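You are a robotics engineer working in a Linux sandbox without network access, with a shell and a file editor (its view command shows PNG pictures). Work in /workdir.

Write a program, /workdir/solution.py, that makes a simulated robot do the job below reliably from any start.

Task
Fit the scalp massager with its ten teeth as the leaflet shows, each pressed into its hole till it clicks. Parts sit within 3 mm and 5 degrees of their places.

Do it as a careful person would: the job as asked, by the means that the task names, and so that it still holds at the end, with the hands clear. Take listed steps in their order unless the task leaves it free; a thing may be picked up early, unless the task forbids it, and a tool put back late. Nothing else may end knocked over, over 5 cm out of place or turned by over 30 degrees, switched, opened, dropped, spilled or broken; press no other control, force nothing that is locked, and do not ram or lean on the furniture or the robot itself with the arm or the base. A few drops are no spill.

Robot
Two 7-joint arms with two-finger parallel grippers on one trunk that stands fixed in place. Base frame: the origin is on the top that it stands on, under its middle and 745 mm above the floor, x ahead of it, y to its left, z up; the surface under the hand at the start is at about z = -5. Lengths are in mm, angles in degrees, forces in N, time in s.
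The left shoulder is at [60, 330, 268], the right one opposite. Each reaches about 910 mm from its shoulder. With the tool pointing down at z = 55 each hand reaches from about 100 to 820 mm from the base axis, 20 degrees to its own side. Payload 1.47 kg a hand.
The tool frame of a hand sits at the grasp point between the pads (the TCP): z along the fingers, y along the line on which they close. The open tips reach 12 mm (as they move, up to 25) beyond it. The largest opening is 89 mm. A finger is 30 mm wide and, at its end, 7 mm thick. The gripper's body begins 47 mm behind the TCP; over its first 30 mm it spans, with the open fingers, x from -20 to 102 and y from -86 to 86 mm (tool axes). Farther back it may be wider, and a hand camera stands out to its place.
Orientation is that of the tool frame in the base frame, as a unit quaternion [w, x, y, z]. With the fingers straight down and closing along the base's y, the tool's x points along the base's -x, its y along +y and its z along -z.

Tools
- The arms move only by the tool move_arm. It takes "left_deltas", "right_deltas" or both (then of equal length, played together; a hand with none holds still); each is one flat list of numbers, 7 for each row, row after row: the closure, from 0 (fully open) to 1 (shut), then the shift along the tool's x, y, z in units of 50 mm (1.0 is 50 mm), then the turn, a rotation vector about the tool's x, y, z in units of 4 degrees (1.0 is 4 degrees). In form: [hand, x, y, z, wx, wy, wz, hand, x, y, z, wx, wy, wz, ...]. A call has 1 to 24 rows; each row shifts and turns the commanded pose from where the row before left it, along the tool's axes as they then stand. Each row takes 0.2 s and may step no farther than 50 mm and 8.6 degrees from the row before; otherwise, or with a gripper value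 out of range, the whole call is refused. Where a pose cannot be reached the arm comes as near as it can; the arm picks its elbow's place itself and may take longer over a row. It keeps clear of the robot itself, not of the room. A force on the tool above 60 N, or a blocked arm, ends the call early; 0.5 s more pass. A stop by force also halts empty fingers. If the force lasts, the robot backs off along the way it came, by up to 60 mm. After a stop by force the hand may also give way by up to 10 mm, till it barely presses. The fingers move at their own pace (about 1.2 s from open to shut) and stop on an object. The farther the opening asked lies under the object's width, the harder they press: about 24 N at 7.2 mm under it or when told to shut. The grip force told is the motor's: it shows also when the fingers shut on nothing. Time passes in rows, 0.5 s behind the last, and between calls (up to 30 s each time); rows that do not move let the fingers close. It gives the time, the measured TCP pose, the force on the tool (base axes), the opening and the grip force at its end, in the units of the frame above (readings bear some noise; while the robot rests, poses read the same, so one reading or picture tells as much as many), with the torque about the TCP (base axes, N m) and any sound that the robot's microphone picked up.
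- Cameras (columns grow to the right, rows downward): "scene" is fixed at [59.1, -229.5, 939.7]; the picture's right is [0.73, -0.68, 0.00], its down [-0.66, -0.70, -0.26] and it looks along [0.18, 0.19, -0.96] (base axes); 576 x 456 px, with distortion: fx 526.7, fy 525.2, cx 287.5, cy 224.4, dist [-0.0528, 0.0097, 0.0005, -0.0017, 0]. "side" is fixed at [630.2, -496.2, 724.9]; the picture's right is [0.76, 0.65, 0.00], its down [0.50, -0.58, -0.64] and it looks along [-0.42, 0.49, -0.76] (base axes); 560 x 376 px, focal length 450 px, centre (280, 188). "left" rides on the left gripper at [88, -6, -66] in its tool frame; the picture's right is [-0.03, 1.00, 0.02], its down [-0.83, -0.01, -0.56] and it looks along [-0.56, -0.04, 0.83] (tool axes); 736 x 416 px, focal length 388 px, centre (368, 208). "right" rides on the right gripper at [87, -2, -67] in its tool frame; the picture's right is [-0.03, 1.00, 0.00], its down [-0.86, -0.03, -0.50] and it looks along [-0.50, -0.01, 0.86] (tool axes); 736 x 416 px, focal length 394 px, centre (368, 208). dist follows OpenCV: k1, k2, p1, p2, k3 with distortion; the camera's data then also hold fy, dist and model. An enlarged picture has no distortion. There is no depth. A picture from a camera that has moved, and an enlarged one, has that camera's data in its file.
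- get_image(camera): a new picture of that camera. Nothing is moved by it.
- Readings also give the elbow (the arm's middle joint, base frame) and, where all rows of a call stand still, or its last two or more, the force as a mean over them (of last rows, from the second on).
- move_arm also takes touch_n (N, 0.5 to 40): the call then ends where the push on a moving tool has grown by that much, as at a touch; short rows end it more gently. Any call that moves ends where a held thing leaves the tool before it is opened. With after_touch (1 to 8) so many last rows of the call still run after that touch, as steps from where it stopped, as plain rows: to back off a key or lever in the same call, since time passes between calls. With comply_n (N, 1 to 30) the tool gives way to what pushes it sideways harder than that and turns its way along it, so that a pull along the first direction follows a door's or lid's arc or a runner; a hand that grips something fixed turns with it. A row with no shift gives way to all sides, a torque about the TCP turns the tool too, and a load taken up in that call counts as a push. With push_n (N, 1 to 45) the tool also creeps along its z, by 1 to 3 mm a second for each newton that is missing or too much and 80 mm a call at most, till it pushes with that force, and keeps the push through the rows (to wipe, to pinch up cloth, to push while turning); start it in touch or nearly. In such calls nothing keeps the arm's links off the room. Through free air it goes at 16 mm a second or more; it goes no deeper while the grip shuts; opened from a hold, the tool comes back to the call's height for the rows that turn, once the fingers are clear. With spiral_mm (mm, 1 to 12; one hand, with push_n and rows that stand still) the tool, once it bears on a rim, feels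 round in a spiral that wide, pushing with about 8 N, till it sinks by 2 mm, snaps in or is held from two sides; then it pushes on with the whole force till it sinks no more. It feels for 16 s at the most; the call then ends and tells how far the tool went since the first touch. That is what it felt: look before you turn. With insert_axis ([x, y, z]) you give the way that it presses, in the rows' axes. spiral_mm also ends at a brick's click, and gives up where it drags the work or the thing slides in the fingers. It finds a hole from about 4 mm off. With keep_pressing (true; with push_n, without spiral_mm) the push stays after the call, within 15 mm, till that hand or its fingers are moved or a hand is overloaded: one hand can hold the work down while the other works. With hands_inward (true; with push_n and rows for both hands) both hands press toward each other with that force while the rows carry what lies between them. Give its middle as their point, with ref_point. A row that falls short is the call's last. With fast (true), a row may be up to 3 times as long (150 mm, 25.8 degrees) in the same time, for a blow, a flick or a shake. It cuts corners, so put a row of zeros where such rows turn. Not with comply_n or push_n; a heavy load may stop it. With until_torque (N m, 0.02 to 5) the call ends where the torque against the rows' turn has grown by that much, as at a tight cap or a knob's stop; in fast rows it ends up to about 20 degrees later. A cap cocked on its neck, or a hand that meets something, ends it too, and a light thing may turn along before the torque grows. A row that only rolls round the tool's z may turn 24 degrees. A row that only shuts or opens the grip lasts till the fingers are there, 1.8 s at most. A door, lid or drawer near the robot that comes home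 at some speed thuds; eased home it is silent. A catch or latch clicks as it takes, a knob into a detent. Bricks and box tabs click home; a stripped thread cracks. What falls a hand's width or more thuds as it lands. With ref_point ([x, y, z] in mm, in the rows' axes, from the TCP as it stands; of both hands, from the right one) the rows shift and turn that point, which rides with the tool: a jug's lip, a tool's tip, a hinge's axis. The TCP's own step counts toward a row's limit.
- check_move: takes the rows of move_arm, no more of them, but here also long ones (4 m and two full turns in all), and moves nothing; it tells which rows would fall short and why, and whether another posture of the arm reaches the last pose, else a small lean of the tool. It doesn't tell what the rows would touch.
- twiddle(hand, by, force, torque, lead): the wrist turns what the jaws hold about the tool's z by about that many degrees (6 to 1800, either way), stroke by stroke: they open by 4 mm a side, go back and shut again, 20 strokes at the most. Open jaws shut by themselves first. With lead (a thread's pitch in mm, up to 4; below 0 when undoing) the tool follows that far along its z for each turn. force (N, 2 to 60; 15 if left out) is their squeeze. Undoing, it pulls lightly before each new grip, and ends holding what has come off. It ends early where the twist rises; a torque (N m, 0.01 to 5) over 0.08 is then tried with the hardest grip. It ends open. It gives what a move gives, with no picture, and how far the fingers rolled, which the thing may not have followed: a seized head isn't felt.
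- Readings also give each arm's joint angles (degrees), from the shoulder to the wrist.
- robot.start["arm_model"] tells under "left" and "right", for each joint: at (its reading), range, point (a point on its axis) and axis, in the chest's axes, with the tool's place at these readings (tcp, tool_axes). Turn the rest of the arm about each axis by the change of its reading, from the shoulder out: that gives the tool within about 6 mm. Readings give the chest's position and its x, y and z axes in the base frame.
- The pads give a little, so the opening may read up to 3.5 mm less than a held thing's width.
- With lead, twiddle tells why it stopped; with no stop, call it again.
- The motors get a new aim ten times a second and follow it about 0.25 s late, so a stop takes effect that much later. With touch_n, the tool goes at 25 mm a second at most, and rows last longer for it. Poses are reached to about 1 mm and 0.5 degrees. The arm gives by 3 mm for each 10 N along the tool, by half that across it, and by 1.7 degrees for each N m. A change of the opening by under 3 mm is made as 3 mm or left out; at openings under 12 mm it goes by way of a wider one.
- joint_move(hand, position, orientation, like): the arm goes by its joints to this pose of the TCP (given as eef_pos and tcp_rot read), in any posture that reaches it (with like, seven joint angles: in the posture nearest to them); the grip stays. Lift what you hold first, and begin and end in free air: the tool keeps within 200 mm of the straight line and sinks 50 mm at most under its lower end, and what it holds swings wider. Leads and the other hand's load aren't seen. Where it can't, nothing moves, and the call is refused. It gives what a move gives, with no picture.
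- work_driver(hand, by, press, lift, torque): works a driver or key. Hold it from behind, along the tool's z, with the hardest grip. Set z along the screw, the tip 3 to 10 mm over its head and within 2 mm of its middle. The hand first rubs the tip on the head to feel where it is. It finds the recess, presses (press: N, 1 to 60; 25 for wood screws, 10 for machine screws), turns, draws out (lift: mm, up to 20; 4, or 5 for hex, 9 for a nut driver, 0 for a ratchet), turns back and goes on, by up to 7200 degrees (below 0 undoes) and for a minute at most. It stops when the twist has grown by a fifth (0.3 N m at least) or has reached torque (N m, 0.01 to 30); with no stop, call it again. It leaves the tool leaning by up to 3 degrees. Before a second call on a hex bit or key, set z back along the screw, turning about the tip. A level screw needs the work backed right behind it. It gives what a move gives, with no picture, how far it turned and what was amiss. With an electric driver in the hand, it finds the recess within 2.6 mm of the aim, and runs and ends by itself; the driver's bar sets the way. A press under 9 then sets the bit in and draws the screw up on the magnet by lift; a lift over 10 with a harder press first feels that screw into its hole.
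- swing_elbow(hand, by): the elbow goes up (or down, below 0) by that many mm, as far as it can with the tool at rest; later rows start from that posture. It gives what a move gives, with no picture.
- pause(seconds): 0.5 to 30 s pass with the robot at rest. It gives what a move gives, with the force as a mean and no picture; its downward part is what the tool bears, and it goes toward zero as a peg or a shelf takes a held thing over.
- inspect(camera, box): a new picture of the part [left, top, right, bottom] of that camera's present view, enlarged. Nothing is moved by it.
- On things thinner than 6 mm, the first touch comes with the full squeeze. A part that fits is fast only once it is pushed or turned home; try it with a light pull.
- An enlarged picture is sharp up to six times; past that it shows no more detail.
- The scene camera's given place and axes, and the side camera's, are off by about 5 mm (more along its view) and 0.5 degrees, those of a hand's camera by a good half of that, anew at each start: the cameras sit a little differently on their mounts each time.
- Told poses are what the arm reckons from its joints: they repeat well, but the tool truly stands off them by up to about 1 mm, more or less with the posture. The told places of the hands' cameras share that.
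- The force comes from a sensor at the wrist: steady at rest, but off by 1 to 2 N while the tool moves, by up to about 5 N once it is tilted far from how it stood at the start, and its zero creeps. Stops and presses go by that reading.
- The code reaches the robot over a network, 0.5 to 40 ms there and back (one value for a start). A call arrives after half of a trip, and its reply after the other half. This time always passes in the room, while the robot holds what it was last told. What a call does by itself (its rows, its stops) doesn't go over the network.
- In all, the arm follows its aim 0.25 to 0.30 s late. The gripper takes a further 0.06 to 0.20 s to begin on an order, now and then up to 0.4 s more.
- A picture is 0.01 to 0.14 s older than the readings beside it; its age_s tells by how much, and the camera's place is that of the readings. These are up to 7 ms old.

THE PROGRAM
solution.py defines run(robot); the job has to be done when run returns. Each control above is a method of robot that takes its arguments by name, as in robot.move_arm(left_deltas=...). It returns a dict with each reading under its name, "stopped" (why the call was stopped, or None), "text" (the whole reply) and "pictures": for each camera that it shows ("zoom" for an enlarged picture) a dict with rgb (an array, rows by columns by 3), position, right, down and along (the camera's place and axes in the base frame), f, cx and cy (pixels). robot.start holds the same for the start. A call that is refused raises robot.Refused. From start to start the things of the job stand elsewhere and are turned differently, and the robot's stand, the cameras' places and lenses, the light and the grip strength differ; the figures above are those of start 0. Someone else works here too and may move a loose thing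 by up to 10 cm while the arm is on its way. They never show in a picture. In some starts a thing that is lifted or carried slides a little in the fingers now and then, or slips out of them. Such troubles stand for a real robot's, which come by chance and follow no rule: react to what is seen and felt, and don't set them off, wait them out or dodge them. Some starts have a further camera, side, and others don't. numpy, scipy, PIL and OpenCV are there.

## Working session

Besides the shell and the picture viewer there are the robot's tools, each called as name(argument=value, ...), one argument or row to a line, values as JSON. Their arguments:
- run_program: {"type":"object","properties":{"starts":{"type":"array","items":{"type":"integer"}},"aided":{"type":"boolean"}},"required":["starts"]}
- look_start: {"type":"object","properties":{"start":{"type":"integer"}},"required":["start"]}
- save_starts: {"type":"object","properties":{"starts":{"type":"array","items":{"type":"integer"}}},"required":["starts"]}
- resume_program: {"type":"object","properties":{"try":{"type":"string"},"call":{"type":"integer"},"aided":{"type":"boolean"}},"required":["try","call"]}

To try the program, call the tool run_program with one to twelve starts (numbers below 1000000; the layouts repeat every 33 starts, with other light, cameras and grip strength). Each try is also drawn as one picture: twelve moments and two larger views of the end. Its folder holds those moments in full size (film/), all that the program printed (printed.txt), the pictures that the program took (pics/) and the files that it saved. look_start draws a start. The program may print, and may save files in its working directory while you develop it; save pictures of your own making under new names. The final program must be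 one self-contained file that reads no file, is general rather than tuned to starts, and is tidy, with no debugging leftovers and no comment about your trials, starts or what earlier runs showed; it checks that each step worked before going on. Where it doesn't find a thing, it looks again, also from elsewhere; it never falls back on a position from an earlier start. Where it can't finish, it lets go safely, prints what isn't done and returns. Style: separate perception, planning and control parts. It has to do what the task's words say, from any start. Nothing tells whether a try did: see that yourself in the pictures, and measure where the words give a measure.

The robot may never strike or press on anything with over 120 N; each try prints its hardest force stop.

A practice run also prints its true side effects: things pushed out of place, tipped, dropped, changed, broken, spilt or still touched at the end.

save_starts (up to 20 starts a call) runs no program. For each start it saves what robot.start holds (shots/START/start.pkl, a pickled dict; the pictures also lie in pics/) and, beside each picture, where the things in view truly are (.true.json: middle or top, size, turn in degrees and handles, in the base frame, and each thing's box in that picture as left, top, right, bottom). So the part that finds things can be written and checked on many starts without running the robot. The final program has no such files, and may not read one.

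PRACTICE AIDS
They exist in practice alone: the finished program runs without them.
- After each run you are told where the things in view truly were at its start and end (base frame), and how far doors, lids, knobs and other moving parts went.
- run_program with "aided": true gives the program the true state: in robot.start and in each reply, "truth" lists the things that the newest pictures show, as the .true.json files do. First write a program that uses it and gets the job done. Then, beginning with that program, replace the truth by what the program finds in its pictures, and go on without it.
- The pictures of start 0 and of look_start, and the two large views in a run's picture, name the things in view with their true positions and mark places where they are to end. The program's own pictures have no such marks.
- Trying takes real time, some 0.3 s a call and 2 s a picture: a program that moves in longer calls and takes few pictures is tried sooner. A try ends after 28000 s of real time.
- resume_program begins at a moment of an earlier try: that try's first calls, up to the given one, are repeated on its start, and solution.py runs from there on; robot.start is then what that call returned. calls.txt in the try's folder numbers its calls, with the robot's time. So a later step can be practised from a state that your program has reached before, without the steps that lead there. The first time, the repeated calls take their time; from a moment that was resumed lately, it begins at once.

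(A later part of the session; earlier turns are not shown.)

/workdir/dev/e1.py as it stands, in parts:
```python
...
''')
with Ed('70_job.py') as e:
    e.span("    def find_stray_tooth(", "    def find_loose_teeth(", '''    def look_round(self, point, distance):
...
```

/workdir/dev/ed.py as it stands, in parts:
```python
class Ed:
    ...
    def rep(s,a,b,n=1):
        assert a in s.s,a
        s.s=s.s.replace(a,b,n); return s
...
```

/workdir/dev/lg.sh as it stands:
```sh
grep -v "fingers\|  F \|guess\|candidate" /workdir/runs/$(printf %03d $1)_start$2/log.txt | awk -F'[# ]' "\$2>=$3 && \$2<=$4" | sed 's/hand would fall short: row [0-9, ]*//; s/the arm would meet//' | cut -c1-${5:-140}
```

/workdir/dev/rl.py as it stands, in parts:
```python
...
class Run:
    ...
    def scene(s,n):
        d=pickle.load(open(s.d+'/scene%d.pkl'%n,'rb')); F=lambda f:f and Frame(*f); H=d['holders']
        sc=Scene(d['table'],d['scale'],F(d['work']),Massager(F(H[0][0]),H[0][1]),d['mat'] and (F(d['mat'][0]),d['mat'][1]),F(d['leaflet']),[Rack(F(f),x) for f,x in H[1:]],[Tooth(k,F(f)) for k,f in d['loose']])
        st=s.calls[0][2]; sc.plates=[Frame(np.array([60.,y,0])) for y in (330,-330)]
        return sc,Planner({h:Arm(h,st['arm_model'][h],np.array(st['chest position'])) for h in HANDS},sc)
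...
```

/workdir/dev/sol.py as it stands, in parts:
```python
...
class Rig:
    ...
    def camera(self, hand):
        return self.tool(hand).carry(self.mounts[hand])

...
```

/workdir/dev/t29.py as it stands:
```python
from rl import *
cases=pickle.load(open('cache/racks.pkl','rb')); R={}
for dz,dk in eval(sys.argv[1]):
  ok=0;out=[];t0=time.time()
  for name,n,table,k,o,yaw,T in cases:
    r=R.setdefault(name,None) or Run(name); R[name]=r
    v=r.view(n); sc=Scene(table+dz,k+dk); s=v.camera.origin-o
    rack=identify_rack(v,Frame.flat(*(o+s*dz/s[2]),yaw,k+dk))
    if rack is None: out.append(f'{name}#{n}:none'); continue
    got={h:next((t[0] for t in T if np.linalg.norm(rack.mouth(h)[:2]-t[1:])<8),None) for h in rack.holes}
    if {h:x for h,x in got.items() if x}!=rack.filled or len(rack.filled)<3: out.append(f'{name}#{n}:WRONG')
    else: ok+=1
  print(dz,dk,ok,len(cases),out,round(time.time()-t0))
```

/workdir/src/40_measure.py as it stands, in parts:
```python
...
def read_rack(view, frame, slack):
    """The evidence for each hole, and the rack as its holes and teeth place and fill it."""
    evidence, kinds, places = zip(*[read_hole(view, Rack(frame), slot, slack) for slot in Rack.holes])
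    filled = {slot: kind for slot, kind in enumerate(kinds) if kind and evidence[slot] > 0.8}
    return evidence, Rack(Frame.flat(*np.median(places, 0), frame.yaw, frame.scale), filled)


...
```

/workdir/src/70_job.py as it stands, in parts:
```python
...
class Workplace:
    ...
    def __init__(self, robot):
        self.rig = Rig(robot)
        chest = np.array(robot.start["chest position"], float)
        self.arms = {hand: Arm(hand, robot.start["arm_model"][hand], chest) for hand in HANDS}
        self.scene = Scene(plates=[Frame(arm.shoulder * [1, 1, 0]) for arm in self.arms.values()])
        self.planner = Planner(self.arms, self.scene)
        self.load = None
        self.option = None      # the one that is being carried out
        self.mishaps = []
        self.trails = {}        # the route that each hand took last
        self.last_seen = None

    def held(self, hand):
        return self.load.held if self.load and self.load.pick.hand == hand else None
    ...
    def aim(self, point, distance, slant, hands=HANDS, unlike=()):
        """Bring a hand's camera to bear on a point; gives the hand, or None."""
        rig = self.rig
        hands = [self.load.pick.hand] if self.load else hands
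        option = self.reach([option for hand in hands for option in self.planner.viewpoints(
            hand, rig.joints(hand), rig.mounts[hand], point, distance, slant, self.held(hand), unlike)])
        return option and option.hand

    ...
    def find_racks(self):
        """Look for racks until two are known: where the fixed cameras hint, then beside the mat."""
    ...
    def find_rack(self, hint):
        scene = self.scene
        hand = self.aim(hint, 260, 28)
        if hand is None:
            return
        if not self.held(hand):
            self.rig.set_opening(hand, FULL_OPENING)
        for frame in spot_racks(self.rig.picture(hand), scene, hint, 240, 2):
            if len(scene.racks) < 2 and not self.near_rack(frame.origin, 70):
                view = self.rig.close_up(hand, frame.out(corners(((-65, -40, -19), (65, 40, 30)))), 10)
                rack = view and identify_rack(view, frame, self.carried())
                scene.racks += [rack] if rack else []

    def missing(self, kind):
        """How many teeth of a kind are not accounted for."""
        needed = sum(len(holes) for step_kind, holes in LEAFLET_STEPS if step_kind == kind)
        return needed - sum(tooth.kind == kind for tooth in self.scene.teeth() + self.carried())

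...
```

```bash
cd /workdir && sed -n 1,345p src/50_plan.py
```

```text
# ======================================================================
# Planning
#
# A pose is a row (x, y, z, yaw, lean x, lean y): the TCP, the turn about the
# vertical and the lean as a rotation vector. All zero angles mean fingers down
# and the camera toward the robot. Costs are infinite for what cannot be done.
# ======================================================================

FINGERS_DOWN = np.diag([-1.0, 1.0, -1.0])
WRIST_LENGTH = 247.0
REGRASP_COST = 4.0
LAST_RESORT_COST = 17.0
DRAG_DISTANCE = 32.0
ELBOW_ROOM = 110.0      # a standing tooth nearer than this may hinder taking a lying one
CAMERA_PLACE = np.array([88.0, 0.0, -70.0])
ROOM_LEFT, ROOM_RIGHT, ROOM_BEHIND = 800.0, 565.0, 350.0    # the arms keep this near to the mat


def pose_axes(poses):
    poses = np.asarray(poses, float)
    return rotation(poses[..., 4:] @ LEVEL) @ rotation(poses[..., 3:4] * UP) @ FINGERS_DOWN


def frame_of(pose):
    return Frame(pose[:3], pose_axes(pose))


def pose_of(frame):
    lean = turn_between(-UP, frame.axis)
    return np.r_[frame.origin, bearing(-rotation(-lean) @ frame.axes[:, 0]), lean[:2]]


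def raised(poses, height):
    return poses + np.multiply.outer(height, np.eye(6)[2])


def poses_at(point, tool_point, yaws, lean):
    """Poses that put a point of the tool on a point; the lean turns with the yaw."""
    yaws = np.atleast_1d(yaws).astype(float)
    leans = (rotation(yaws[:, None] * UP) @ np.asarray(lean, float)[..., None])[:, :2, 0]
    poses = np.c_[np.zeros((len(yaws), 3)), yaws, leans]
    poses[:, :3] = point - (pose_axes(poses) @ np.asarray(tool_point, float)[..., None])[..., 0]
    return poses


def tilted(tilt):
    """Lean about the line on which the fingers close; above 0 lifts the camera."""
    return np.multiply.outer(tilt, [0.0, 1.0, 0.0])


def upright_poses(held, tip, yaws):
    """Poses that stand the held tooth with the tip of its peg on a point."""
    return poses_at(tip, held.frame.origin, yaws, turn_between(FINGERS_DOWN @ held.frame.axis, UP))


def excess(value, free, limit):
    """Cost that is 0 up to the free value and 1 at the limit."""
    return np.maximum((value - free) / (limit - free), 0) ** 2


class Arm:
    """Kinematics of one arm."""

    def __init__(self, hand, model, chest):
        self.side = 1 if hand == "left" else -1
        self.reference = np.array(model["at"], float)
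        self.points = np.array(model["point"], float) + chest
        self.axes = unit(model["axis"])
        self.tool = Frame(np.add(model["tcp"], chest), np.array(model["tool_axes"], float).T)
        self.shoulder = self.points[0]

    def forward(self, joints):
        turn = np.tile(np.eye(3), (len(joints), 1, 1))
        shift = np.zeros((len(joints), 3))
        points, axes = [], []
        for point, axis, angle in zip(self.points, self.axes, (joints - self.reference).T):
            points.append(turn @ point + shift)
            axes.append(turn @ axis)
            turn = turn @ rotation(angle[:, None] * axis)
            shift = points[-1] - turn @ point
        points.append(turn @ self.tool.origin + shift)
        return np.stack(points, 1), np.stack(axes, 1), turn @ self.tool.axes

    def azimuth(self, poses):
        return bearing(poses[..., :3] - WRIST_LENGTH * pose_axes(poses)[..., 2] - self.shoulder)

    def unwound(self, pose, last_joint):
        """The pose with its yaw counted on as far as the last joint is turned."""
        yaw = self.azimuth(pose) + self.side * (last_joint + 180)
        return np.r_[pose[:3], yaw + wrap(pose[3] - yaw), pose[4:]]

    def step_toward(self, joints, origins, goal, willing, damping):
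        """Joint steps that take the tool toward goals, and how far off it is before them."""
        points, axes, turn = self.forward(joints)
        twist = Rotation.from_matrix(goal @ np.swapaxes(turn, 1, 2)).as_rotvec()
        error = np.c_[(origins - points[:, 7]) / 300, twist]
        slope = np.concatenate([np.cross(axes, points[:, 7:] - points[:, :7]) / 300, axes], -1)
        pull = slope * np.array(willing)[:, None]
        step = pull @ np.linalg.solve(np.swapaxes(slope, 1, 2) @ pull + damping * np.eye(6), error[..., None])
        return np.degrees(step[..., 0]), np.linalg.norm(error, axis=1)

    def solve(self, poses):
        """Joint angles with the elbow up for the poses, and whether they reach them."""
        goal, azimuth = pose_axes(poses), self.azimuth(poses)
        joints = np.tile([0.0, -10, 0, 120, 0, 70, 0], (len(poses), 1))
        joints[:, 0] = -self.side * azimuth
        joints[:, 6] = self.side * (poses[:, 3] - azimuth) - 180
        for _ in range(22):
            step, error = self.step_toward(joints, poses[:, :3], goal, [1, 1, 0.02, 1, 1, 1, 1], 1e-3)
            joints += step * (20 / np.maximum(np.abs(step).max(1, keepdims=True), 20))
        joints[:, 6] = wrap(joints[:, 6])
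        return joints, error < 0.01

    def track(self, joints, path):
        """The postures that the arm takes by itself along a path: it moves its joints least."""
        postures = [joints[None]]
        for pose, goal in zip(path[1:], pose_axes(path[1:])):
            postures.append(postures[-1] + self.step_toward(postures[-1], pose[:3], goal, [1] * 7, 1e-4)[0])
        return np.vstack(postures)

    def poses(self, joints):
        points, _, axes = self.forward(joints)
        return np.array([pose_of(Frame(origin, turn)) for origin, turn in zip(points[:, 7], axes)])

    def skeleton(self, joints):
        """Points along the arm: first the shoulder's housing, last the TCP."""
        points = self.forward(joints)[0]
        housing = self.shoulder + 70 * heading(-self.side * joints[:, 0] - 90)
        chain = [housing, points[:, 0], points[:, 3], points[:, 5], points[:, 6], points[:, 7]]
        return np.concatenate([np.linspace(a, b, 4, endpoint=False, axis=1)
                               for a, b in zip(chain, chain[1:])] + [points[:, 7:]], 1)

    def balls(self, joints, opening):
        """The arm as spheres (x, y, z, radius) in each posture; the last four are the hand."""
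        links = self.skeleton(joints)
        camera = links[:, -1:] + (self.forward(joints)[2] @ CAMERA_PLACE)[:, None]
        centres = np.concatenate([links[:, :18], elbow_housing(links), links[:, 18:], camera], 1)
        radii = [55] * 4 + [65] * 12 + [50, 55, 60] + [45 + opening / 2] * 2 + [15 + opening / 2, 40]
        return np.dstack([centres, np.tile(radii, (len(joints), 1))])


def elbow_housing(links):
    return links[:, 8:9] + links[:, 0:1] - links[:, 4:5]


def ball_gaps(balls, others):
    """Free space from each sphere to the nearest one of the others."""
    flat, others = balls.reshape(-1, 4), others.reshape(-1, 4)
    gaps = (cdist(flat[:, :3], others[:, :3]) - others[:, 3]).min(1) - flat[:, 3]
    return gaps.reshape(balls.shape[:-1])


def hands_gap(arm, other):
    """Least free space between either arm's hand and the other arm (spheres)."""
    return min(ball_gaps(arm[:, -4:], other).min(), ball_gaps(other[:, -4:], arm).min())


def intrusion(arm, sweep):
    """Cost of an arm's postures for standing near where the other arm moves (spheres)."""
    gaps = ball_gaps(arm, sweep)
    return 4 * (excess(gaps[:, 7:].min(1), 230, 20) + excess(gaps[:, 0], 100, 20))


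@dataclass
class Option:
    """A pose for a hand, what it costs, and the opening it needs (None: as it is)."""
    cost: float
    hand: str
    pose: np.ndarray
    opening: float = None


@dataclass
class Pick(Option):
    """A way to take a tooth; upright tells that it can then be stood in a hole."""
    tooth: Tooth = None
    pinch: np.ndarray = None
    upright: bool = True

    @property
    def held(self):
        """The tooth in the tool frame, where the pinch is given too."""
        return Tooth(self.tooth.kind, frame_of(self.pose).relative(self.tooth.frame))


@dataclass
class Nudge(Option):
    """A way to shift a lying tooth with the shut finger tips.

    They touch down at the pose, rise by the lift and then make the stroke.
    """
    tooth: Tooth = None
    lift: float = 0.0
    stroke: np.ndarray = None
    follows: float = 1.0    # the share of the stroke that the tooth travels


@dataclass
class Drag(Pick):
    """A way to draw a rack aside by one of its teeth."""
    stroke: np.ndarray = None


def resemblance(options, model):
    """From 1 for options that are the same as the model to 0 for quite different ones."""
    poses = np.array([option.pose for option in options])
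    shift = np.linalg.norm(poses[:, :3] - model.pose[:3], axis=1)
    turn = np.degrees(Rotation.from_matrix(pose_axes(poses) @ pose_axes(model.pose).T).magnitude())
    same_hand = np.array([option.hand == model.hand for option in options])
    return same_hand * np.exp(-(shift / 60) ** 2) * (0.2 + 0.8 * np.exp(-(turn / 25) ** 2))


class Planner:
    """Chooses poses and routes from the scene and the arms' kinematics."""

    YAWS = np.arange(0.0, 360.0, 15.0)
    MAST = np.array([(0, 0, z, 52) for z in (10, 50)] + [(x, 0, 130, 35) for x in (-70, -20, 30)]
                    + [(-0.1 * z, 0, z, 30) for z in range(170, 700, 40)], float)
    # The robot itself keeps these spheres of a hand off those of an arm's column.
    HAND_GUARDS = np.array([(0, 0, 7, 28), (0, 33, -52, 29), (0, -33, -52, 29), (-22, 0, -100, 45),
                            (0, 0, -170, 50), (84, 0, -79, 28)], float)
    COLUMN_GUARDS = [(-6, 0, 21, 49), (16, 0, 68, 60), (8, 0, 137, 56), (0, 0, 200, 55)]

    def __init__(self, arms, scene):
        self.arms, self.scene = arms, scene
        feet = [plate.origin for plate in scene.plates]
        column = [(0, 0, -10, 67), (-70, 0, 55, 35)] + [(0, 0, z, 52) for z in range(30, 300, 30)]
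        self.body = np.vstack([self.MAST] + [np.add(column, [*foot, 0]) for foot in feet])
        self.guards = np.vstack([np.add(self.COLUMN_GUARDS, [*foot, 0]) for foot in feet])

    # ---- what is in the way

    def obstacles(self):
        """(frame, box, margin) of everything with flat sides."""
        boxes = [(frame, box, 0.0) for frame, box in self.scene.blocks()]
        return boxes + ([(self.scene.leaflet, LEAFLET_BOX, 6.0)] if self.scene.leaflet else [])

    def distance(self, points):
        """From points to the table and the obstacles with flat sides."""
        distance = points[..., 2] - self.scene.table
        for frame, box, margin in self.obstacles():
            distance = np.minimum(distance, box_distance(frame.into(points), box) * frame.scale - margin)
        return distance

    def balls(self, without=None):
        return np.vstack([self.body] + [tooth.balls() for tooth in self.scene.teeth(without)])

    def clearance(self, poses, opening, held=None, without=None):
        """Least free space round the hand; its bulky parts count as less clear."""
        if len(poses) > 400:
            return np.concatenate([self.clearance(part, opening, held, without)
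                                   for part in np.array_split(poses, len(poses) // 300 + 1)])
        axes, origins, balls = pose_axes(poses), poses[:, None, :3], self.balls(without)
        centres = (balls[:, :3] - origins) @ axes
        guards = np.dstack([(self.guards[:, :3] - origins) @ axes, np.tile(self.guards[:, 3], (len(poses), 1))])
        boxes, clear = hand_boxes(opening), 5 * ball_gaps(guards, self.HAND_GUARDS).min(1)
        for group, spacing, margin, share in ((boxes[:4], 6, 0, 1.0), (boxes[4:], 25, 3, 0.6)):
            points = np.vstack([box_edges(box, spacing) for box in group])
            gap = self.distance(points @ np.swapaxes(axes, 1, 2) + origins).min(1)
            for box in group:
                gap = np.minimum(gap, (box_distance(centres, box) - balls[:, 3]).min(1))
            clear = np.minimum(clear, share * (gap - margin))
        for *centre, radius in held.balls()[::2] if held else ():
            gap = np.minimum(self.distance(axes @ centre + poses[:, :3]),
                             (np.linalg.norm(centres - centre, axis=-1) - balls[:, 3]).min(1))
            clear = np.minimum(clear, gap - radius)
        return clear

    def skirting(self, poses):
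        """The poses, shifted outward where they would bring the fingers too near a column."""
        poses, (*tip, radius) = np.array(poses), self.HAND_GUARDS[0]
        for *centre, size in self.guards[1::len(self.COLUMN_GUARDS)]:
            away = poses[..., :3] + pose_axes(poses) @ tip - centre
            needed = np.sqrt(np.maximum((size + radius + 5) ** 2 - away[..., 2:] ** 2, 0))
            lacking = needed - np.linalg.norm(away[..., :2], axis=-1, keepdims=True)
            poses[..., :2] += np.clip(lacking, 0, 30) * unit(away[..., :2])
        return poses

    def overhang(self, hand, links):
        """How far an arm stands out of the space round the work; walls may lie beyond."""
        work = self.scene.work
        x, y, _ = np.moveaxis(work.into(np.concatenate([elbow_housing(links), links[:, 8:]], 1)), -1, 0)
        right = max(ROOM_RIGHT, work.into(self.arms[hand].shoulder)[0] + 30)
        out = np.max([-x - ROOM_LEFT, x + 0.08 * np.abs(y) - right, y + 0.08 * np.abs(x) - ROOM_BEHIND], 0)
        return np.maximum(out[:, :-1].max(1), out[:, -1] + 50)

    def posture_holds(self, hand, joints, path):
        """For how many poses of a path the arm stays near enough to its planned posture."""
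        arm = self.arms[hand]
        postures = arm.track(joints, path)
        links = arm.skeleton(postures)
        stray = np.linalg.norm(links - arm.skeleton(arm.solve(path)[0]), axis=-1)
        cramped = ((self.overhang(hand, links) > 0) | (self.distance(links[:, 8:13]).min(1) < 70)
                   | (postures[:, 3] > 172) | (np.abs(postures[:, 6]) > 166))
        strayed = np.maximum(stray[:, 8], 2.2 * stray[:, 0]) > np.where(cramped, 20, 115)
        return int(np.argmax(np.append(strayed, True)))

    def passable(self, hand, postures):
        """Whether the arm can go through these postures, clear of the room and its joints' ends."""
        links = self.arms[hand].skeleton(postures)
        bend, twist, overhang = postures[:, 3], np.abs(postures[:, 6]), self.overhang(hand, links)
        return (bend.max() <= max(176, bend[0], bend[-1]) + 1
                and twist.max() <= max(165, twist[0], twist[-1]) + 1
                and np.all(np.abs(np.diff(postures, axis=0))[:, [0, 6]] < [22, 60])
                and overhang.max() <= max(0, overhang[0], overhang[-1]) + 10
                and self.distance(links[:, 8:17]).min() > 55)

    def posture_cost(self, hand, poses):
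        """How near the arm comes to its joints' ends, the robot's body and the room."""
        arm = self.arms[hand]
        joints, reached = arm.solve(poses)
        strain = np.array([
            excess(np.abs(joints[:, 0]), 110, 165), excess(np.abs(joints[:, 1]), 70, 110),
            excess(joints[:, 3], 155, 177), excess(joints[:, 3], 135, 25),
            excess(np.abs(joints[:, 4]), 60, 150), excess(joints[:, 5], 130, 170),
            excess(joints[:, 5], 25, 2), excess(np.abs(joints[:, 6]), 128, 174)])
        skeleton = arm.skeleton(joints)
        links = skeleton[:, 8:17]
        other = np.linalg.norm(links - next(a for a in self.arms.values() if a is not arm).shoulder, axis=-1)
        mast = np.linalg.norm(links[:, :, None] - self.MAST[:, :3], axis=-1) - self.MAST[:, 3]
        crowding = np.array([excess(self.distance(links).min(1), 110, 62),
                             excess(self.overhang(hand, skeleton), -110, 0),
                             excess(mast.min((1, 2)), 120, 65),
                             excess(other.min(1), 380, 150), excess(other.min(1), 190, 162)])
        costs = np.vstack([strain, crowding])
        return np.where(reached & (costs.max(0) <= 1), 1.5 * costs.sum(0), np.inf)

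    def approach_cost(self, poses, opening, without=None, least=1.0):
        """Cost of the crowding that the hand meets on its way straight down to poses."""
        clear = np.where(np.abs(self.skirting(poses) - poses).max(1) < 1, np.inf, 0)
        for height in (0, 8, 20, 45):
            open_ = clear >= least
            if open_.any():
                clear[open_] = np.minimum(clear[open_], self.clearance(
                    self.skirting(raised(poses[open_], height)), opening, without=without))
        return np.where(clear >= least, 2 * excess(clear, 5, 0) + 0.3 * excess(clear, 20, 0), np.inf)

    def with_posture(self, hand, poses, cost):
        cost = np.array(cost, float)
        possible = np.isfinite(cost)
        if possible.any():
            cost[possible] += self.posture_cost(hand, poses[possible])
        return cost

    def options(self, hand, joints, poses, cost, opening=None):
```

```bash
cd /workdir && sed -n 345,680p src/50_plan.py; sed -n 176,200p src/10_models.py
```

```text
    def options(self, hand, joints, poses, cost, opening=None):
        """The poses that can be reached, with the cost of the posture and the wrist's turn."""
        cost = self.with_posture(hand, poses, cost)
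        poses, cost = poses[np.isfinite(cost)], cost[np.isfinite(cost)]
        if len(poses):
            cost += np.abs(self.arms[hand].solve(poses)[0] - joints)[:, [0, 6]].sum(1) / 400
        return [Option(c, hand, pose, opening) for c, pose in zip(cost, poses)]

    # ---- looking and making way

    def viewpoints(self, hand, joints, mount, point, distance, slant, held=None, unlike=()):
        """Poses that show a point at about that distance and slant, unlike some camera places."""
        yaw, tilt, row, reach = grid(self.YAWS, (-15, 0, 15, 30), (-0.25, -0.05), (1.0, 1.25))
        sight = unit(np.c_[0 * row, row, 1 + 0 * row]) @ mount.axes.T
        poses = poses_at(point, mount.origin + sight * (distance * reach)[:, None], yaw, tilted(tilt))
        back = -(pose_axes(poses) @ sight[..., None])[..., 0]
        cost = ((np.degrees(np.arccos(back[:, 2])) - slant) / 14) ** 2 + 3 * (reach - 1) - row
        for place in unlike:
            cost += 4 * excess(np.linalg.norm(back - unit(place - point), axis=1), 0.65, 0)
        line = point + back[:, None] * np.linspace(40, distance, 8)[:, None]
        gap = np.linalg.norm(line[:, :, None] - self.body[:, :3], axis=-1) - self.body[:, 3]
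        cost += excess(gap.min((1, 2)), 70, 0)
        cost[self.clearance(poses, FULL_OPENING, held) < 15] = np.inf
        return self.options(hand, joints, poses, cost)

    def parking(self, hand, joints, sweep):
        """Poses high beside the work, away from where the other arm moves."""
        arm = self.arms[hand]
        azimuth, radius, wrist, height = grid(arm.side * np.arange(-60, 121, 10), (260, 320, 380, 430),
                                              (-120, -60, 0, 60, 120), (240, 350))
        points = arm.shoulder * [1, 1, 0] + heading(azimuth) * radius[:, None] + np.outer(height, UP)
        poses = poses_at(points, np.zeros(3), azimuth + arm.side * (wrist + 180), np.zeros(3))
        cost = intrusion(arm.balls(arm.solve(poses)[0], FULL_OPENING), sweep)
        cost[self.clearance(poses, FULL_OPENING) < 15] = np.inf
        return self.options(hand, joints, poses, cost)

    def routes(self, hand, start, joints, goal, opening, held):
        """Clear paths (arrays of poses): up, across and down, the shortest first.

        The way across is straight, or bends more or less round the arm's own column.
        """
        arm = self.arms[hand]
        start = arm.unwound(start, joints[6])
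        goal = arm.unwound(self.skirting(goal), arm.solve(goal[None])[0][0, 6])
        ends = np.minimum(self.clearance(np.array([start, goal]), opening, held) - 1.5, 6)
        lowest = min(start[2], goal[2])
        ways = sorted(itertools.product((0, 30, 60, 100, 150, 220, 300), (0, 1, 70, -70, 150)),
                      key=lambda way: way[0] + 1.5 * abs(way[1]))
        for rise, bulge in ways if ends[1] > 0 else ():
            first, last = (raised(end, max(lowest + rise - end[2], 0)) for end in (start, goal))
            across = line_of_poses(first, last, 8, 3, 2 + abs(bulge) // 4)
            if bulge:
                across[:, :2] = arc(arm.shoulder, first, last, bulge, len(across))
            legs = [self.skirting(leg) for leg in (
                line_of_poses(start, first, 10, 3), across, line_of_poses(last, goal, 10, 3))]
            if all(self.clearance(leg, opening, held).min() >= least
                   for leg, least in zip(legs, (ends[0], 16 if held else 11, ends[1]))):
                postures, reached = arm.solve(np.vstack([across[:-1:3], across[-1]]))
                postures[::-1, 6] = np.unwrap(postures[::-1, 6], period=360)
                if reached[1:-1].all() and self.passable(hand, postures):
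                    yield np.vstack([start] + [leg[1:] for leg in legs])

    # ---- taking and placing

    def insertions(self, held, holder, hole):
        """Poses with the held tooth in a hole, as deep as it goes freely, and their cost."""
        poses = upright_poses(held, holder.mouth(hole) - FREE_DEPTH * self.scene.scale * UP,
                              self.YAWS + holder.frame.yaw)
        return poses, self.approach_cost(poses, RELEASE_OPENING, least=0.6)

    def insertion_cost(self, held, holder, hole):
        """The cost of the best insertion for each hand."""
        poses, cost = self.insertions(held, holder, hole)
        return {hand: self.with_posture(hand, poses, cost).min() for hand in self.arms}

    def standing_picks(self, teeth, placing):
        """Ways to take one of the standing teeth, which are all of one kind.

        placing(held) gives the cost of what follows, for each hand.
        """
        picks, tip = [], tip_reach(2 * TOOTH_RADIUS)
        for tilts in ((0,), (-12, 12), (-24, 24), (-35, 35)):
            for tilt, (depth, penalty), offset in itertools.product(
                    tilts, ((14, 0.0), (9.5, 0.8)), (0, -5, 5)):
                pinch = np.array([offset, 0, tip - 3])
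                grips = [poses_at(tooth.below_top(depth - 3), pinch, self.YAWS, tilted(tilt))
                         for tooth in teeth]
                held = Tooth(teeth[0].kind, frame_of(grips[0][0]).relative(teeth[0].frame))
                sequel = placing(held)
                if np.isinf(min(sequel.values())):
                    continue
                crowding = np.concatenate([self.approach_cost(poses, PICK_OPENING, tooth, 2.0)
                                           for poses, tooth in zip(grips, teeth)])
                for hand in self.arms:
                    extra = sequel[hand] + penalty + abs(tilt) / 20 + abs(offset) / 25
                    costs = self.with_posture(hand, np.vstack(grips), crowding + extra)
                    picks += [Pick(cost, hand, pose, PICK_OPENING, teeth[i // len(self.YAWS)], pinch)
                              for i, (cost, pose) in enumerate(zip(costs, np.vstack(grips)))
                              if np.isfinite(cost)]
            if picks and min(pick.cost for pick in picks) < 1.5 + abs(tilts[0]) / 20:
                break
        return picks

    def lying_grips(self, points, yaws, tilts, opening, inset=None):
        """Poses, and their pinches, that grip lying teeth with a finger's corner on the ground.

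        The pinch lies inset from the finger's lower side; by default, midway
        along the line on which the pads meet the tooth.
        """
        lift = TOOTH_RADIUS * self.scene.scale - 0.2
        angle = np.radians(np.maximum(np.abs(tilts), 0.01))
        if inset is None:
            inset = np.minimum(lift / (2 * np.sin(angle)), FINGER_HALF_WIDTH)
        pinches = np.stack([np.copysign(FINGER_HALF_WIDTH - inset, -tilts), 0 * angle,
                            tip_reach(opening) - (lift - inset * np.sin(angle)) / np.cos(angle)], -1)
        return poses_at(points, pinches, yaws, tilted(tilts)), pinches

    def lying_families(self, tooth):
        """(upright, opening, penalties, poses, pinches) of the grips on a lying tooth."""
        along = bearing(tooth.frame.axis)
        for opening, narrow in ((PICK_OPENING, 0.0), (17.0, 0.7)):
            tilt, depth = grid((50, 55, 60, 65), (7.5, 9.5))
            yield (True, opening, narrow + np.abs(tilt - 60) / 15 + (9.5 - depth) / 6,
                   *self.lying_grips(tooth.below_top(depth[:, None]), along + 0 * tilt, tilt, opening))
            turn, skew, tilt, share = grid((0, 180), (0, -7, 7), np.arange(-30, 61, 10),
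                                           (0.2, 0.4, 0.55, 0.7))
            yield (False, opening, narrow + np.abs(tilt) / 50 + np.abs(skew) / 14 + 3 * np.abs(share - 0.4),
                   *self.lying_grips(tooth.below_top(share[:, None] * tooth.length),
                                     along + turn + skew, tilt, opening))
        styles = np.array([(0.01, 15.7, 0.0), (0.01, 10, 0.2), (0.01, 7, 0.5), (10, 5.5, 0.9),
                           (20, 4.7, 1.3), (30, 4.3, 1.7), (40, 4.0, 2.1), (52, 3.9, 3.0), (64, 3.9, 3.5)])
        turn, side, style = grid((-90, 90), (-1, 1), range(len(styles)))
        tilt, inset, penalty = styles[style.astype(int)].T
        opening = tooth.length + 10
        yield (False, opening, 0.8 + penalty,
               *self.lying_grips(tooth.middle, along + turn, side * tilt, opening, inset))

    def leaning_families(self, tooth):
        """The same for a tooth that is propped up on something."""
        for opening, narrow in ((PICK_OPENING, 0.0), (17.0, 0.9)):
            turn, tilt, depth, offset, bite = grid(
                (0, 180), np.arange(-40, 61, 10), np.linspace(7.5, tooth.length - 14, 5), (0, -9, 9), (4, 7))
            pinches = np.c_[offset, 0 * offset, tip_reach(opening) - bite]
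            poses = poses_at(tooth.below_top(depth[:, None]), pinches, bearing(tooth.frame.axis) + turn, tilted(tilt))
            cost = narrow + np.abs(tilt) / 60 + np.abs(offset) / 25 + (7 - bite) / 6
            cost[self.clearance(poses, opening, without=tooth) < 0.5] = np.inf
            endwise = -pose_axes(poses)[..., 2] @ tooth.frame.axis
            for upright, chosen in ((True, (endwise > 0.76) & (depth < 8)), (False, np.abs(endwise) < 0.6)):
                yield upright, opening, cost[chosen], poses[chosen], pinches[chosen]

    def lying_picks(self, tooth, placing, without=None):
        """Ways to take a lying or leaning tooth: to stand it in a hole, or just to move it."""
        picks = []
        families = self.lying_families if tooth.flat else self.leaning_families
        for upright, opening, cost, poses, pinches in families(tooth):
            cost = cost + self.approach_cost(raised(poses, 3), opening, without or tooth)
            family = [Pick(cost[i], None, poses[i], opening, tooth, pinches[i], upright)
                      for i in np.flatnonzero(np.isfinite(cost))]
            sequels = [placing(pick.held) if upright else dict.fromkeys(self.arms, REGRASP_COST)
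                       for pick in family]
            for hand in self.arms if family else ():
                strains = self.descent_cost(hand, poses[np.isfinite(cost)])
                picks += [replace(pick, hand=hand, cost=pick.cost + strain + sequel[hand])
                          for pick, strain, sequel in zip(family, strains, sequels)]
        return [pick for pick in picks if np.isfinite(pick.cost)]

    def descent_cost(self, hand, poses):
        costs = self.posture_cost(hand, np.vstack([poses, raised(poses, 40)]))
        return costs.reshape(2, -1).max(0)

    def leeway(self, tooth, way):
        """How far a lying tooth can go that way before it comes up against something."""
        steps = np.arange(0, 91, 2.0)
        balls, others = tooth.balls(), self.balls(tooth)
        centres = balls[:, :3] + np.multiply.outer(steps, way)[:, None]
        gaps = [np.linalg.norm(centres - other[:3], axis=-1) - other[3] for other in others]
        gaps += [box_distance(frame.into(centres), box) * frame.scale - margin
                 for frame, box, margin in self.obstacles()]
        gaps = (np.array(gaps) - balls[:, 3]).min(2)
        blocked = np.any((gaps < 1.5) & (gaps < gaps[:, :1] - 0.3), 0)
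        return steps[np.argmax(blocked) - 1] if blocked.any() else steps[-1]

    def prospect(self, tooth, way, distances):
        """(cost, distance) of the best place that way for taking a lying tooth."""
        places = [(np.inf, 0.0)]
        for distance in np.unique(np.minimum(distances, self.leeway(tooth, way))):
            if distance >= distances[0] / 2:
                there = Tooth(tooth.kind, Frame(distance * way).carry(tooth.frame))
                picks = self.lying_picks(there, self.any_sequel, tooth)
                places += [(pick.cost + distance / 25, distance) for pick in picks]
                places += [(4 * REGRASP_COST - distance / 25, distance)]
        return min(places)

    def nudges(self, tooth):
        """Ways to roll or shove a tooth that lies hemmed in toward where it can be taken."""
        along, nudges = bearing(tooth.frame.axis), []
        for way in heading(along + np.array([-90, 90])):
            nudges += self.rolls(tooth, way, *self.prospect(tooth, way, (8, 16, 30, 50, 80)))
        for ahead, veer in itertools.product((along, along + 180), (0, -20, 20)):
            way = heading(ahead + veer)
            cost, distance = self.prospect(tooth, way, (20, 40, 65))
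            nudges += self.shoves(tooth, ahead, distance * way, cost + abs(veer) / 40)
        return nudges

    def rolls(self, tooth, way, prospect, distance):
        """Strokes with the finger tips' long edge across the tooth, which rolls half as far."""
        turn, skew, lean, length = grid((0, 180), (0, -22, 22, -40, 40), np.arange(-52, 53, 13),
                                        np.unique(np.minimum((4, 6, 8, 11, 15, 20), distance)))
        trailing = length / np.cos(np.radians(skew)) + 2.5
        edge = np.c_[np.where(turn == 0, 1, -1) * (FINGER_HALF_WIDTH - trailing),
                     -FINGER_THICKNESS * np.sign(lean), np.full(len(lean), tip_reach(0))]
        crown = tooth.below_top(0.4 * tooth.length) + TOOTH_RADIUS * self.scene.scale * UP
        poses = poses_at(crown, edge, bearing(way) + turn + skew, np.outer(lean, [1, 0, 0]))
        cost = prospect + 0.5 + (min(distance, 20) - length) / 6 + np.abs(lean) / 60 + np.abs(skew) / 40
        return self.strokes(Nudge(0, None, None, 0, tooth, lift=-1.2, follows=0.5),
                            poses, np.outer(2 * length, way), cost)

    def shoves(self, tooth, ahead, stroke, prospect):
        """Strokes with a side of the finger tips against the tooth's rear end."""
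        turn, offset, forward, sideways = grid((0, 90, 180, 270), (0, -0.6, 0.6), (0, 15, 30),
                                               np.arange(-45, 46, 15))
        front, left = heading(-turn), heading(90 - turn)
        edge = (front + offset[:, None] * left) * [-FINGER_HALF_WIDTH, FINGER_THICKNESS, 0] + tip_reach(0) * UP
        behind = tooth.middle - (tooth.length / 2 + 3 + forward[:, None] / 6) * heading(ahead)
        behind[:, 2] = self.scene.ground(tooth.middle)
        poses = poses_at(behind, edge, ahead + turn, forward[:, None] * left + sideways[:, None] * front)
        tips = np.vstack([corners(box) for box in hand_boxes(0)[:2]])
        rise = behind[:, 2] - poses[:, 2] - (pose_axes(poses)[:, 2] @ tips.T).min(1)
        cost = prospect + 1 + np.abs(offset) + (forward + np.abs(sideways)) / 50
        return self.strokes(Nudge(0, None, None, 0, tooth, lift=1.2), raised(poses, rise),
                            np.tile(stroke, (len(poses), 1)), np.where(rise < 2.5, cost, np.inf))

    def strokes(self, model, poses, strokes, cost):
        """Those of the nudges that are clear of things and in reach."""
        starts = raised(poses, 3.0 * (model.lift > 0))
        ends = starts + np.c_[strokes, np.zeros_like(strokes)]
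        cost = cost + self.approach_cost(starts, 0, model.tooth, 1.2)
        for stage in np.linspace(ends, starts, 5)[:-1]:
            cost[self.clearance(stage, 0, without=model.tooth) < 1.5] = np.inf
        nudges = []
        for hand in self.arms:
            totals = np.max([self.with_posture(hand, stage, cost) for stage in (raised(starts, 40), starts, ends)], 0)
            nudges += [replace(model, cost=totals[i], hand=hand, pose=poses[i], stroke=strokes[i])
                       for i in np.flatnonzero(np.isfinite(totals))]
        return nudges

    def drags(self, tooth):
        """Ways to draw a rack a little aside so that a tooth beside it can be taken."""
        drags, scene = [], self.scene
        for rack in (rack for rack in scene.racks if np.linalg.norm(rack.frame.origin - tooth.middle) < 120):
            rest = replace(scene, racks=[other for other in scene.racks if other is not rack], table=-np.inf)
            surroundings = Planner(self.arms, rest)
            for slot in rack.filled:
                stroke = DRAG_DISTANCE * unit(rack.mouth(slot) - rack.frame.origin)
                moved = replace(rack, frame=Frame(stroke).carry(rack.frame))
                rim = moved.frame.out(box_edges(rack.boxes[1], 6))
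                if min(surroundings.distance(rim).min(),
                       ball_gaps(np.c_[rim, np.zeros(len(rim))], surroundings.balls()).min()) < 3:
                    continue
                after = Planner(self.arms, replace(scene, racks=rest.racks + [moved]))
                room = ball_gaps(tooth.balls(), np.c_[rim, np.zeros(len(rim))]).min()
                prospect = min([3 * REGRASP_COST] + [pick.cost for pick in after.lying_picks(tooth, self.any_sequel)])
                for pick in self.standing_picks([rack.seated(slot)], self.any_sequel) if room > 15 else ():
                    drags.append(Drag(**{**vars(pick), "cost": pick.cost + prospect + 3 - room / 10}, stroke=stroke))
        return drags

    def clearings(self, tooth):
        """Ways to take away the racked tooth that stands nearest to a lying one."""
        standing = [(np.linalg.norm(other.middle - tooth.middle), other)
                    for rack in self.scene.racks for other in rack.teeth()]
        for distance, other in sorted(standing, key=lambda entry: entry[0]):
            picks = self.standing_picks([other], self.any_sequel) if distance < ELBOW_ROOM else []
            if picks:
                least = min(pick.cost for pick in picks)
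                return [replace(pick, cost=pick.cost - least + LAST_RESORT_COST) for pick in picks]
        return []

    def any_sequel(self, _held):
        return dict.fromkeys(self.arms, 2.5)

    def resting_places(self, hand, joints, held, lean, opening, holder, hole):
        """Poses that lay the held tooth on bare table, where a slanted grip can take it."""
        work, radius = self.scene.massager.frame, TOOTH_RADIUS * self.scene.scale
        spots = work.out(np.column_stack(grid(
            np.arange(-140, 141, 35), (-190, -155, -120, -90, 90, 120, 155), [0])))
        spots[:, 2] = self.scene.table + radius
        balls = self.balls()
        room = (np.linalg.norm(spots[:, None, :2] - balls[:, :2], axis=-1) - balls[:, 3]).min(1)
        for frame, box, margin in self.obstacles():
            room = np.minimum(room, box_distance(frame.into(spots), box) * frame.scale - margin)
        keep = ((room > held.length / 2 + 4) & (spots[:, 0] > self.arms[hand].shoulder[0])
                & (cdist(spots[:, :2], self.guards[:, :2]).min(1) > 120))
        index, yaws = grid(np.flatnonzero(keep), self.YAWS)
        spots, room = spots[index.astype(int)], room[index.astype(int)]
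        if len(spots) == 0:
            return []
        poses = poses_at(spots, held.middle, yaws, lean)
        tops = pose_axes(poses) @ held.frame.axis
        poses = raised(poses, (held.length / 2 - radius) * np.abs(tops[:, 2]))
        cost = self.approach_cost(raised(poses, 4), opening) + excess(room, 55, 20)
        tops = heading(bearing(tops))
        again, _ = self.lying_grips(spots + tops * (held.length / 2 - 7.5), bearing(tops),
                                    np.full(len(spots), 60.0), PICK_OPENING)
        lying = self.scene.lying(held.kind, spots[0], bearing(tops[0])).frame
        placing = self.insertion_cost(Tooth(held.kind, frame_of(again[0]).relative(lying)), holder, hole)
        crowding = self.approach_cost(raised(again, 4), PICK_OPENING)
        cost += np.min([self.with_posture(taker, again, crowding + min(placing[taker], 6))
                        for taker in self.arms], 0)
        return self.options(hand, joints, poses, cost)

    def presses(self, hand, joints, tooth):
        """Poses with the shut finger tips on a tooth's top."""
        yaws, tilt = grid(self.YAWS, (0, -7, 7))
        poses = poses_at(tooth.below_top(0), tip_reach(0) * UP, yaws, tilted(tilt))
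        return self.options(hand, joints, poses, self.approach_cost(poses, 0, tooth) + np.abs(tilt) / 4, 0)


def line_of_poses(start, end, spacing, turn, least=1):
    change = end - start
    steps = max(np.linalg.norm(change[:3]) / spacing, np.linalg.norm(change[3:]) / turn, least)
    return np.linspace(start, end, int(math.ceil(steps)) + 1)


def arc(centre, start, end, bulge, count):
    """Level points that swing round a centre from start to end, bulging by that much."""
    a, b = start[:2] - centre[:2], end[:2] - centre[:2]
    share = np.linspace(0, 1, count)
    radius = np.linalg.norm(a) * (1 - share) + np.linalg.norm(b) * share + bulge * np.sin(np.pi * share)
    return centre[:2] + radius[:, None] * heading(bearing(a) + share * (bearing(b) - bearing(a)))[:, :2]

    def teeth(self, without=None):
        teeth = self.loose + [tooth for holder in self.holders() for tooth in holder.teeth()]
        return [t for t in teeth
                if without is None or np.linalg.norm(t.middle - without.middle) > 6]

    def blocks(self):
        """(frame, box) of all that a tooth may lie on."""
        blocks = [(holder.frame, box) for holder in self.holders() for box in holder.boxes]
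        return blocks + ([self.mat] if self.mat else []) + [(plate, PLATE_BOX) for plate in self.plates]

    def ground(self, point):
        """Height of the surface under a point."""
        height = self.table
        for frame, (low, high) in self.blocks():
            local = frame.into(point)
            if np.all(local[:2] > low[:2]) and np.all(local[:2] < high[:2]):
                height = max(height, frame.out(high)[2])
        return height

    def lying(self, kind, middle, yaw):
        """A tooth that lies flat on what is under that point, with its top toward the yaw."""
        axis = heading(yaw, -TOOTH_TAPER)
        middle = np.r_[middle[:2], self.ground(middle) + TOOTH_RADIUS * self.scale]
        return Tooth(kind, Frame.along(middle - axis * TOOTH_LENGTH[kind] * self.scale / 2, axis, self.scale))
```

```bash
cd /workdir/dev && python3 - <<'E'
from ed import Ed
with Ed('40_measure.py') as e:
    e.rep('''    filled = {slot: kind for slot, kind in enumerate(kinds) if kind and evidence[slot] > 0.8}
''','''    filled = {slot: kind for slot, kind in enumerate(kinds)
              if kind and evidence[slot] > (0.8 if kind == "short" else 0.55)}
''')
with Ed('70_job.py') as e:
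    e.rep('''        hand = self.aim(hint, 260, 28)
        if hand is None:
            return
''','''        hand = self.aim(hint, 260, 28, unlike=self.rack_views[-3:])
        if hand is None:
            return
        self.rack_views.append(self.rig.camera(hand).origin)
''')
    e.rep('''        self.last_seen = None

''','''        self.rack_views = []    # where the camera stood to look for racks
        self.last_seen = None

''')
    e.rep('''        scene = self.scene
        racks = sorted(''','''        scene = self.scene
        if self.missing(kind) > 0 and len(scene.racks) < 2:
            self.find_racks()
        racks = sorted(''')
E
sh build.sh; python3 t29.py "[(0,0),(3,0)]" & sh lg.sh 25 50 35 532 | grep -v "posture\|felt\|park\|elbow\|held\|sight\|confirm.* 0\.[0-5][0-9]* [0-9]*\]$" | cut -c1-130 | head -90; wait
```

```text
#35 rack [214.1 293.8 12.7] [medium long long medium long] [0.55 0.786] [1.5 1.5 1.5 1.5 1.5] [2.5 7.4]
#35 option Option left 0.451 [135.2 -43.0 220.1 60.0 -26.0 15.0] None  
#38 option Option left 0.664 [201.4 218.0 220.1 240.0 26.0 -15.0] None  
#45 confirm [[145.3 344.0 -0.839] -102.1 0.886 150]
#46 confirm [[269.2 332.8 -0.916] 155.1 0.895 150]
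#46 option Pick right 7.2 [271.6 338.0 17.2 245.1 0.009 -0.004] 48.0 [-5.7 0 18.1] False
#49   arms right
#49 option Pick left 8.7 [270.8 336.4 22.0 65.1 -36.3 16.8] 48.0 [-11.7 0 20.0] False
#56 lying [[271.3 332.6 -0.679] 155.1 0.837 154]
#59 touch -0.998 [0.2 0.5 0.2]
#61 grip 37.6 38.0 [-0.2 0.4 0.1] [0.072 0.554 1]
#62 option Option left 5.0 [259.7 84.3 22.9 165.0 -11.5 -38.0] None  
#65 option Option left 5.0 [72.2 151.2 22.9 315.0 29.0 27.1] None  
#76 DROP short [69.4 154.1 12.5]
#84 confirm [[72.4 155.9 -0.858] 51.1 0.915 153]
#84 option Pick right 5.5 [85.2 171.8 20.3 51.1 -46.7 37.7] 24.0 [-13.0 0 20.1] True
#85 option Pick right 6.6 [74.8 158.9 19.2 231.1 0 0] 24.0 [-0 0 20.1] False
#97 lying [[73.8 157.3 -1.08] 50.9 0.898 138]
#100 touch 0.518 [-0.7 -0.2 0.4]
#102 grip 9.6 9.7 [-0.9 -0.1 0] [-0.133 -0.001 1.2]
#103 option Option right 3.1 [259.7 -87.0 20.4 285.0 1.05 0.328] None  
#111 confirm [[262.9 -89.7 -1.05] 104.7 0.946 138]
#111 option Pick right 2.7 [257.8 -70.0 20.1 104.7 -58.0 -15.2] 24.0 [-13.0 0 20.1] True
#118 lying [[262.9 -91.5 -1.08] 104.1 0.935 164]
#121 touch -0.648 [-2.0 -1.2 -1.1]
#123 grip 9.2 9.7 [-1.7 -1.1 -1.4] [-0.522 -0.166 0.252]
#124 option Option right 0.76 [207.0 88.1 46.3 139.2 20.2 23.7] None  
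#134 depth 0.904 [0.31 -0.444]
#141 depth 1.3 [1.3 -0.433]
#148 depth 0.394 [-0.07 0.138]
#155 depth 0.675 [0.546 -0.326]
#162 depth -0.052 [0.096 0.084]
#168 depth 6.8 [0.466 -0.181]
#170 option Option right 0.432 [189.6 102.8 66.3 195.0 0 0] 0  
#176 top True [0.156 0.27 2.7]
#182   heard snap
#184 option Drag left 14.8 [268.5 303.2 67.8 180.0 0 12.0] 24.0 [0 0 21.8] True
#195 grip 9.2 9.7 [0.3 -0.2 0.4] [0.418 0.76 -0.695]
#196 dragged [32.2 7.0 -0.1] [0 -0.1 0.2]
#199 option Nudge left 13.9 [156.6 349.9 24.4 -34.1 -43.0 29.2] 0  
#203 option Nudge left 14.0 [154.7 353.1 24.4 167.9 -50.8 10.9] 0  
#206 option Nudge left 14.0 [154.7 353.1 24.4 -12.1 -50.8 10.9] 0  
#209 option Nudge left 14.6 [159.5 345.1 24.4 -52.1 -31.9 41.0] 0  
#212 option Nudge left 14.3 [156.6 352.7 24.4 167.9 -50.8 10.9] 0  
#215 option Nudge left 14.3 [156.6 352.7 24.4 -12.1 -50.8 10.9] 0  
#218 option Nudge left 15.2 [161.1 343.0 24.4 -52.1 -31.9 41.0] 0  
#221 option Nudge left 14.3 [158.4 348.7 24.4 -34.1 -43.0 29.2] 0  
#224 option Nudge left 14.6 [160.2 347.5 24.4 -34.1 -43.0 29.2] 0  
#227 back out left [1.8 116.3 31.4 0 0.344 -2.8]
#228 option Nudge left 14.0 [154.7 353.1 24.4 167.9 -50.8 10.9] 0  
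#231 option Nudge left 14.3 [156.6 352.7 24.4 167.9 -50.8 10.9] 0  
#234 option Nudge left 14.0 [154.7 353.1 24.4 -12.1 -50.8 10.9] 0  
#237 option Nudge left 14.6 [159.5 345.1 24.4 -52.1 -31.9 41.0] 0  
#240 option Nudge left 14.3 [156.6 352.7 24.4 -12.1 -50.8 10.9] 0  
#243 option Nudge left 15.2 [161.1 343.0 24.4 -52.1 -31.9 41.0] 0  
#246 option Nudge left 13.9 [156.6 349.9 24.4 -34.1 -43.0 29.2] 0  
#249 option Nudge left 14.3 [158.4 348.7 24.4 -34.1 -43.0 29.2] 0  
#252 option Nudge left 14.6 [160.2 347.5 24.4 -34.1 -43.0 29.2] 0  
#255 stuck 
#255 !! At hole 3 of the near row: no short tooth is in reach.
#255 option Pick right 17.4 [209.8 322.1 57.7 135.0 17.0 17.0] 24.0 [0 0 21.8] True
#265 grip 9.2 9.7 [-0.3 0 -0.1] [0.169 0.281 -0.222]
#266 option Option right 0.427 [87.9 -88.2 60.8 200.1 -8.2 22.4] None  
#275 depth 8.7 [-0.201 -0.108]
#277 option Pick right 17.1 [223.0 281.2 59.1 135.0 8.5 8.5] 24.0 [0 0 21.8] True
#284 grip 9.2 9.7 [-0.6 0.2 -0.1] [0.836 -0.334 -0.011]
#285 option Option right 1.3 [97.6 -129.4 61.2 260.5 -11.8 2.2] None  
#289 option Nudge left 15.0 [156.6 349.9 24.4 145.9 -43.0 29.2] 0  
#292 option Nudge left 14.0 [154.7 353.1 24.4 167.9 -50.8 10.9] 0  
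#295 option Nudge left 14.3 [156.6 352.7 24.4 167.9 -50.8 10.9] 0  
#298 option Nudge left 14.0 [154.7 353.1 24.4 -12.1 -50.8 10.9] 0  
#301 option Nudge left 14.3 [156.6 352.7 24.4 -12.1 -50.8 10.9] 0  
#304 option Nudge left 14.6 [159.5 345.1 24.4 -52.1 -31.9 41.0] 0  
#307 option Nudge left 15.2 [161.1 343.0 24.4 -52.1 -31.9 41.0] 0  
#310 option Nudge left 13.9 [156.6 349.9 24.4 -34.1 -43.0 29.2] 0  
#313 option Nudge left 14.3 [158.4 348.7 24.4 -34.1 -43.0 29.2] 0  
#316 option Nudge left 14.6 [160.2 347.5 24.4 -34.1 -43.0 29.2] 0  
#319 back out left [113.4 -68.4 -26.3 -29.9 -0.031 2.1]
#320 option Nudge left 15.0 [156.6 349.9 24.4 145.9 -43.0 29.2] 0  
#323 option Nudge left 14.0 [154.7 353.1 24.4 167.9 -50.8 10.9] 0  
#326 option Nudge left 14.3 [156.6 352.7 24.4 167.9 -50.8 10.9] 0  
#329 option Nudge left 14.0 [154.7 353.1 24.4 -12.1 -50.8 10.9] 0  
#332 option Nudge left 14.3 [156.6 352.7 24.4 -12.1 -50.8 10.9] 0  
#335 option Nudge left 14.6 [159.5 345.1 24.4 -52.1 -31.9 41.0] 0  
#338 option Nudge left 15.2 [161.1 343.0 24.4 -52.1 -31.9 41.0] 0  
#341 option Nudge left 13.9 [156.6 349.9 24.4 -34.1 -43.0 29.2] 0  
#344 option Nudge left 14.3 [158.4 348.7 24.4 -34.1 -43.0 29.2] 0  
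#347 option Nudge left 14.6 [160.2 347.5 24.4 -34.1 -43.0 29.2] 0  
#350 stuck 
#350 !! At hole 3 of the near row: no short tooth is in reach.
0 0 63 65 ['024_31#37:none', '025_47#39:none'] 80
3 0 50 65 ['021_19#18:WRONG', '021_21#26:WRONG', '024_24#25:WRONG', '024_31#37:none', '024_31#41:WRONG', '024_32#19:WRONG', '024_33#16:WRONG', '025_37#19:WRONG', '025_45#18:WRONG', '025_45#22:WRONG', '025_47#20:WRONG', '025_47#28:none', '025_47#32:WRONG', '025_47#39:none', '025_47#43:none'] 79
```

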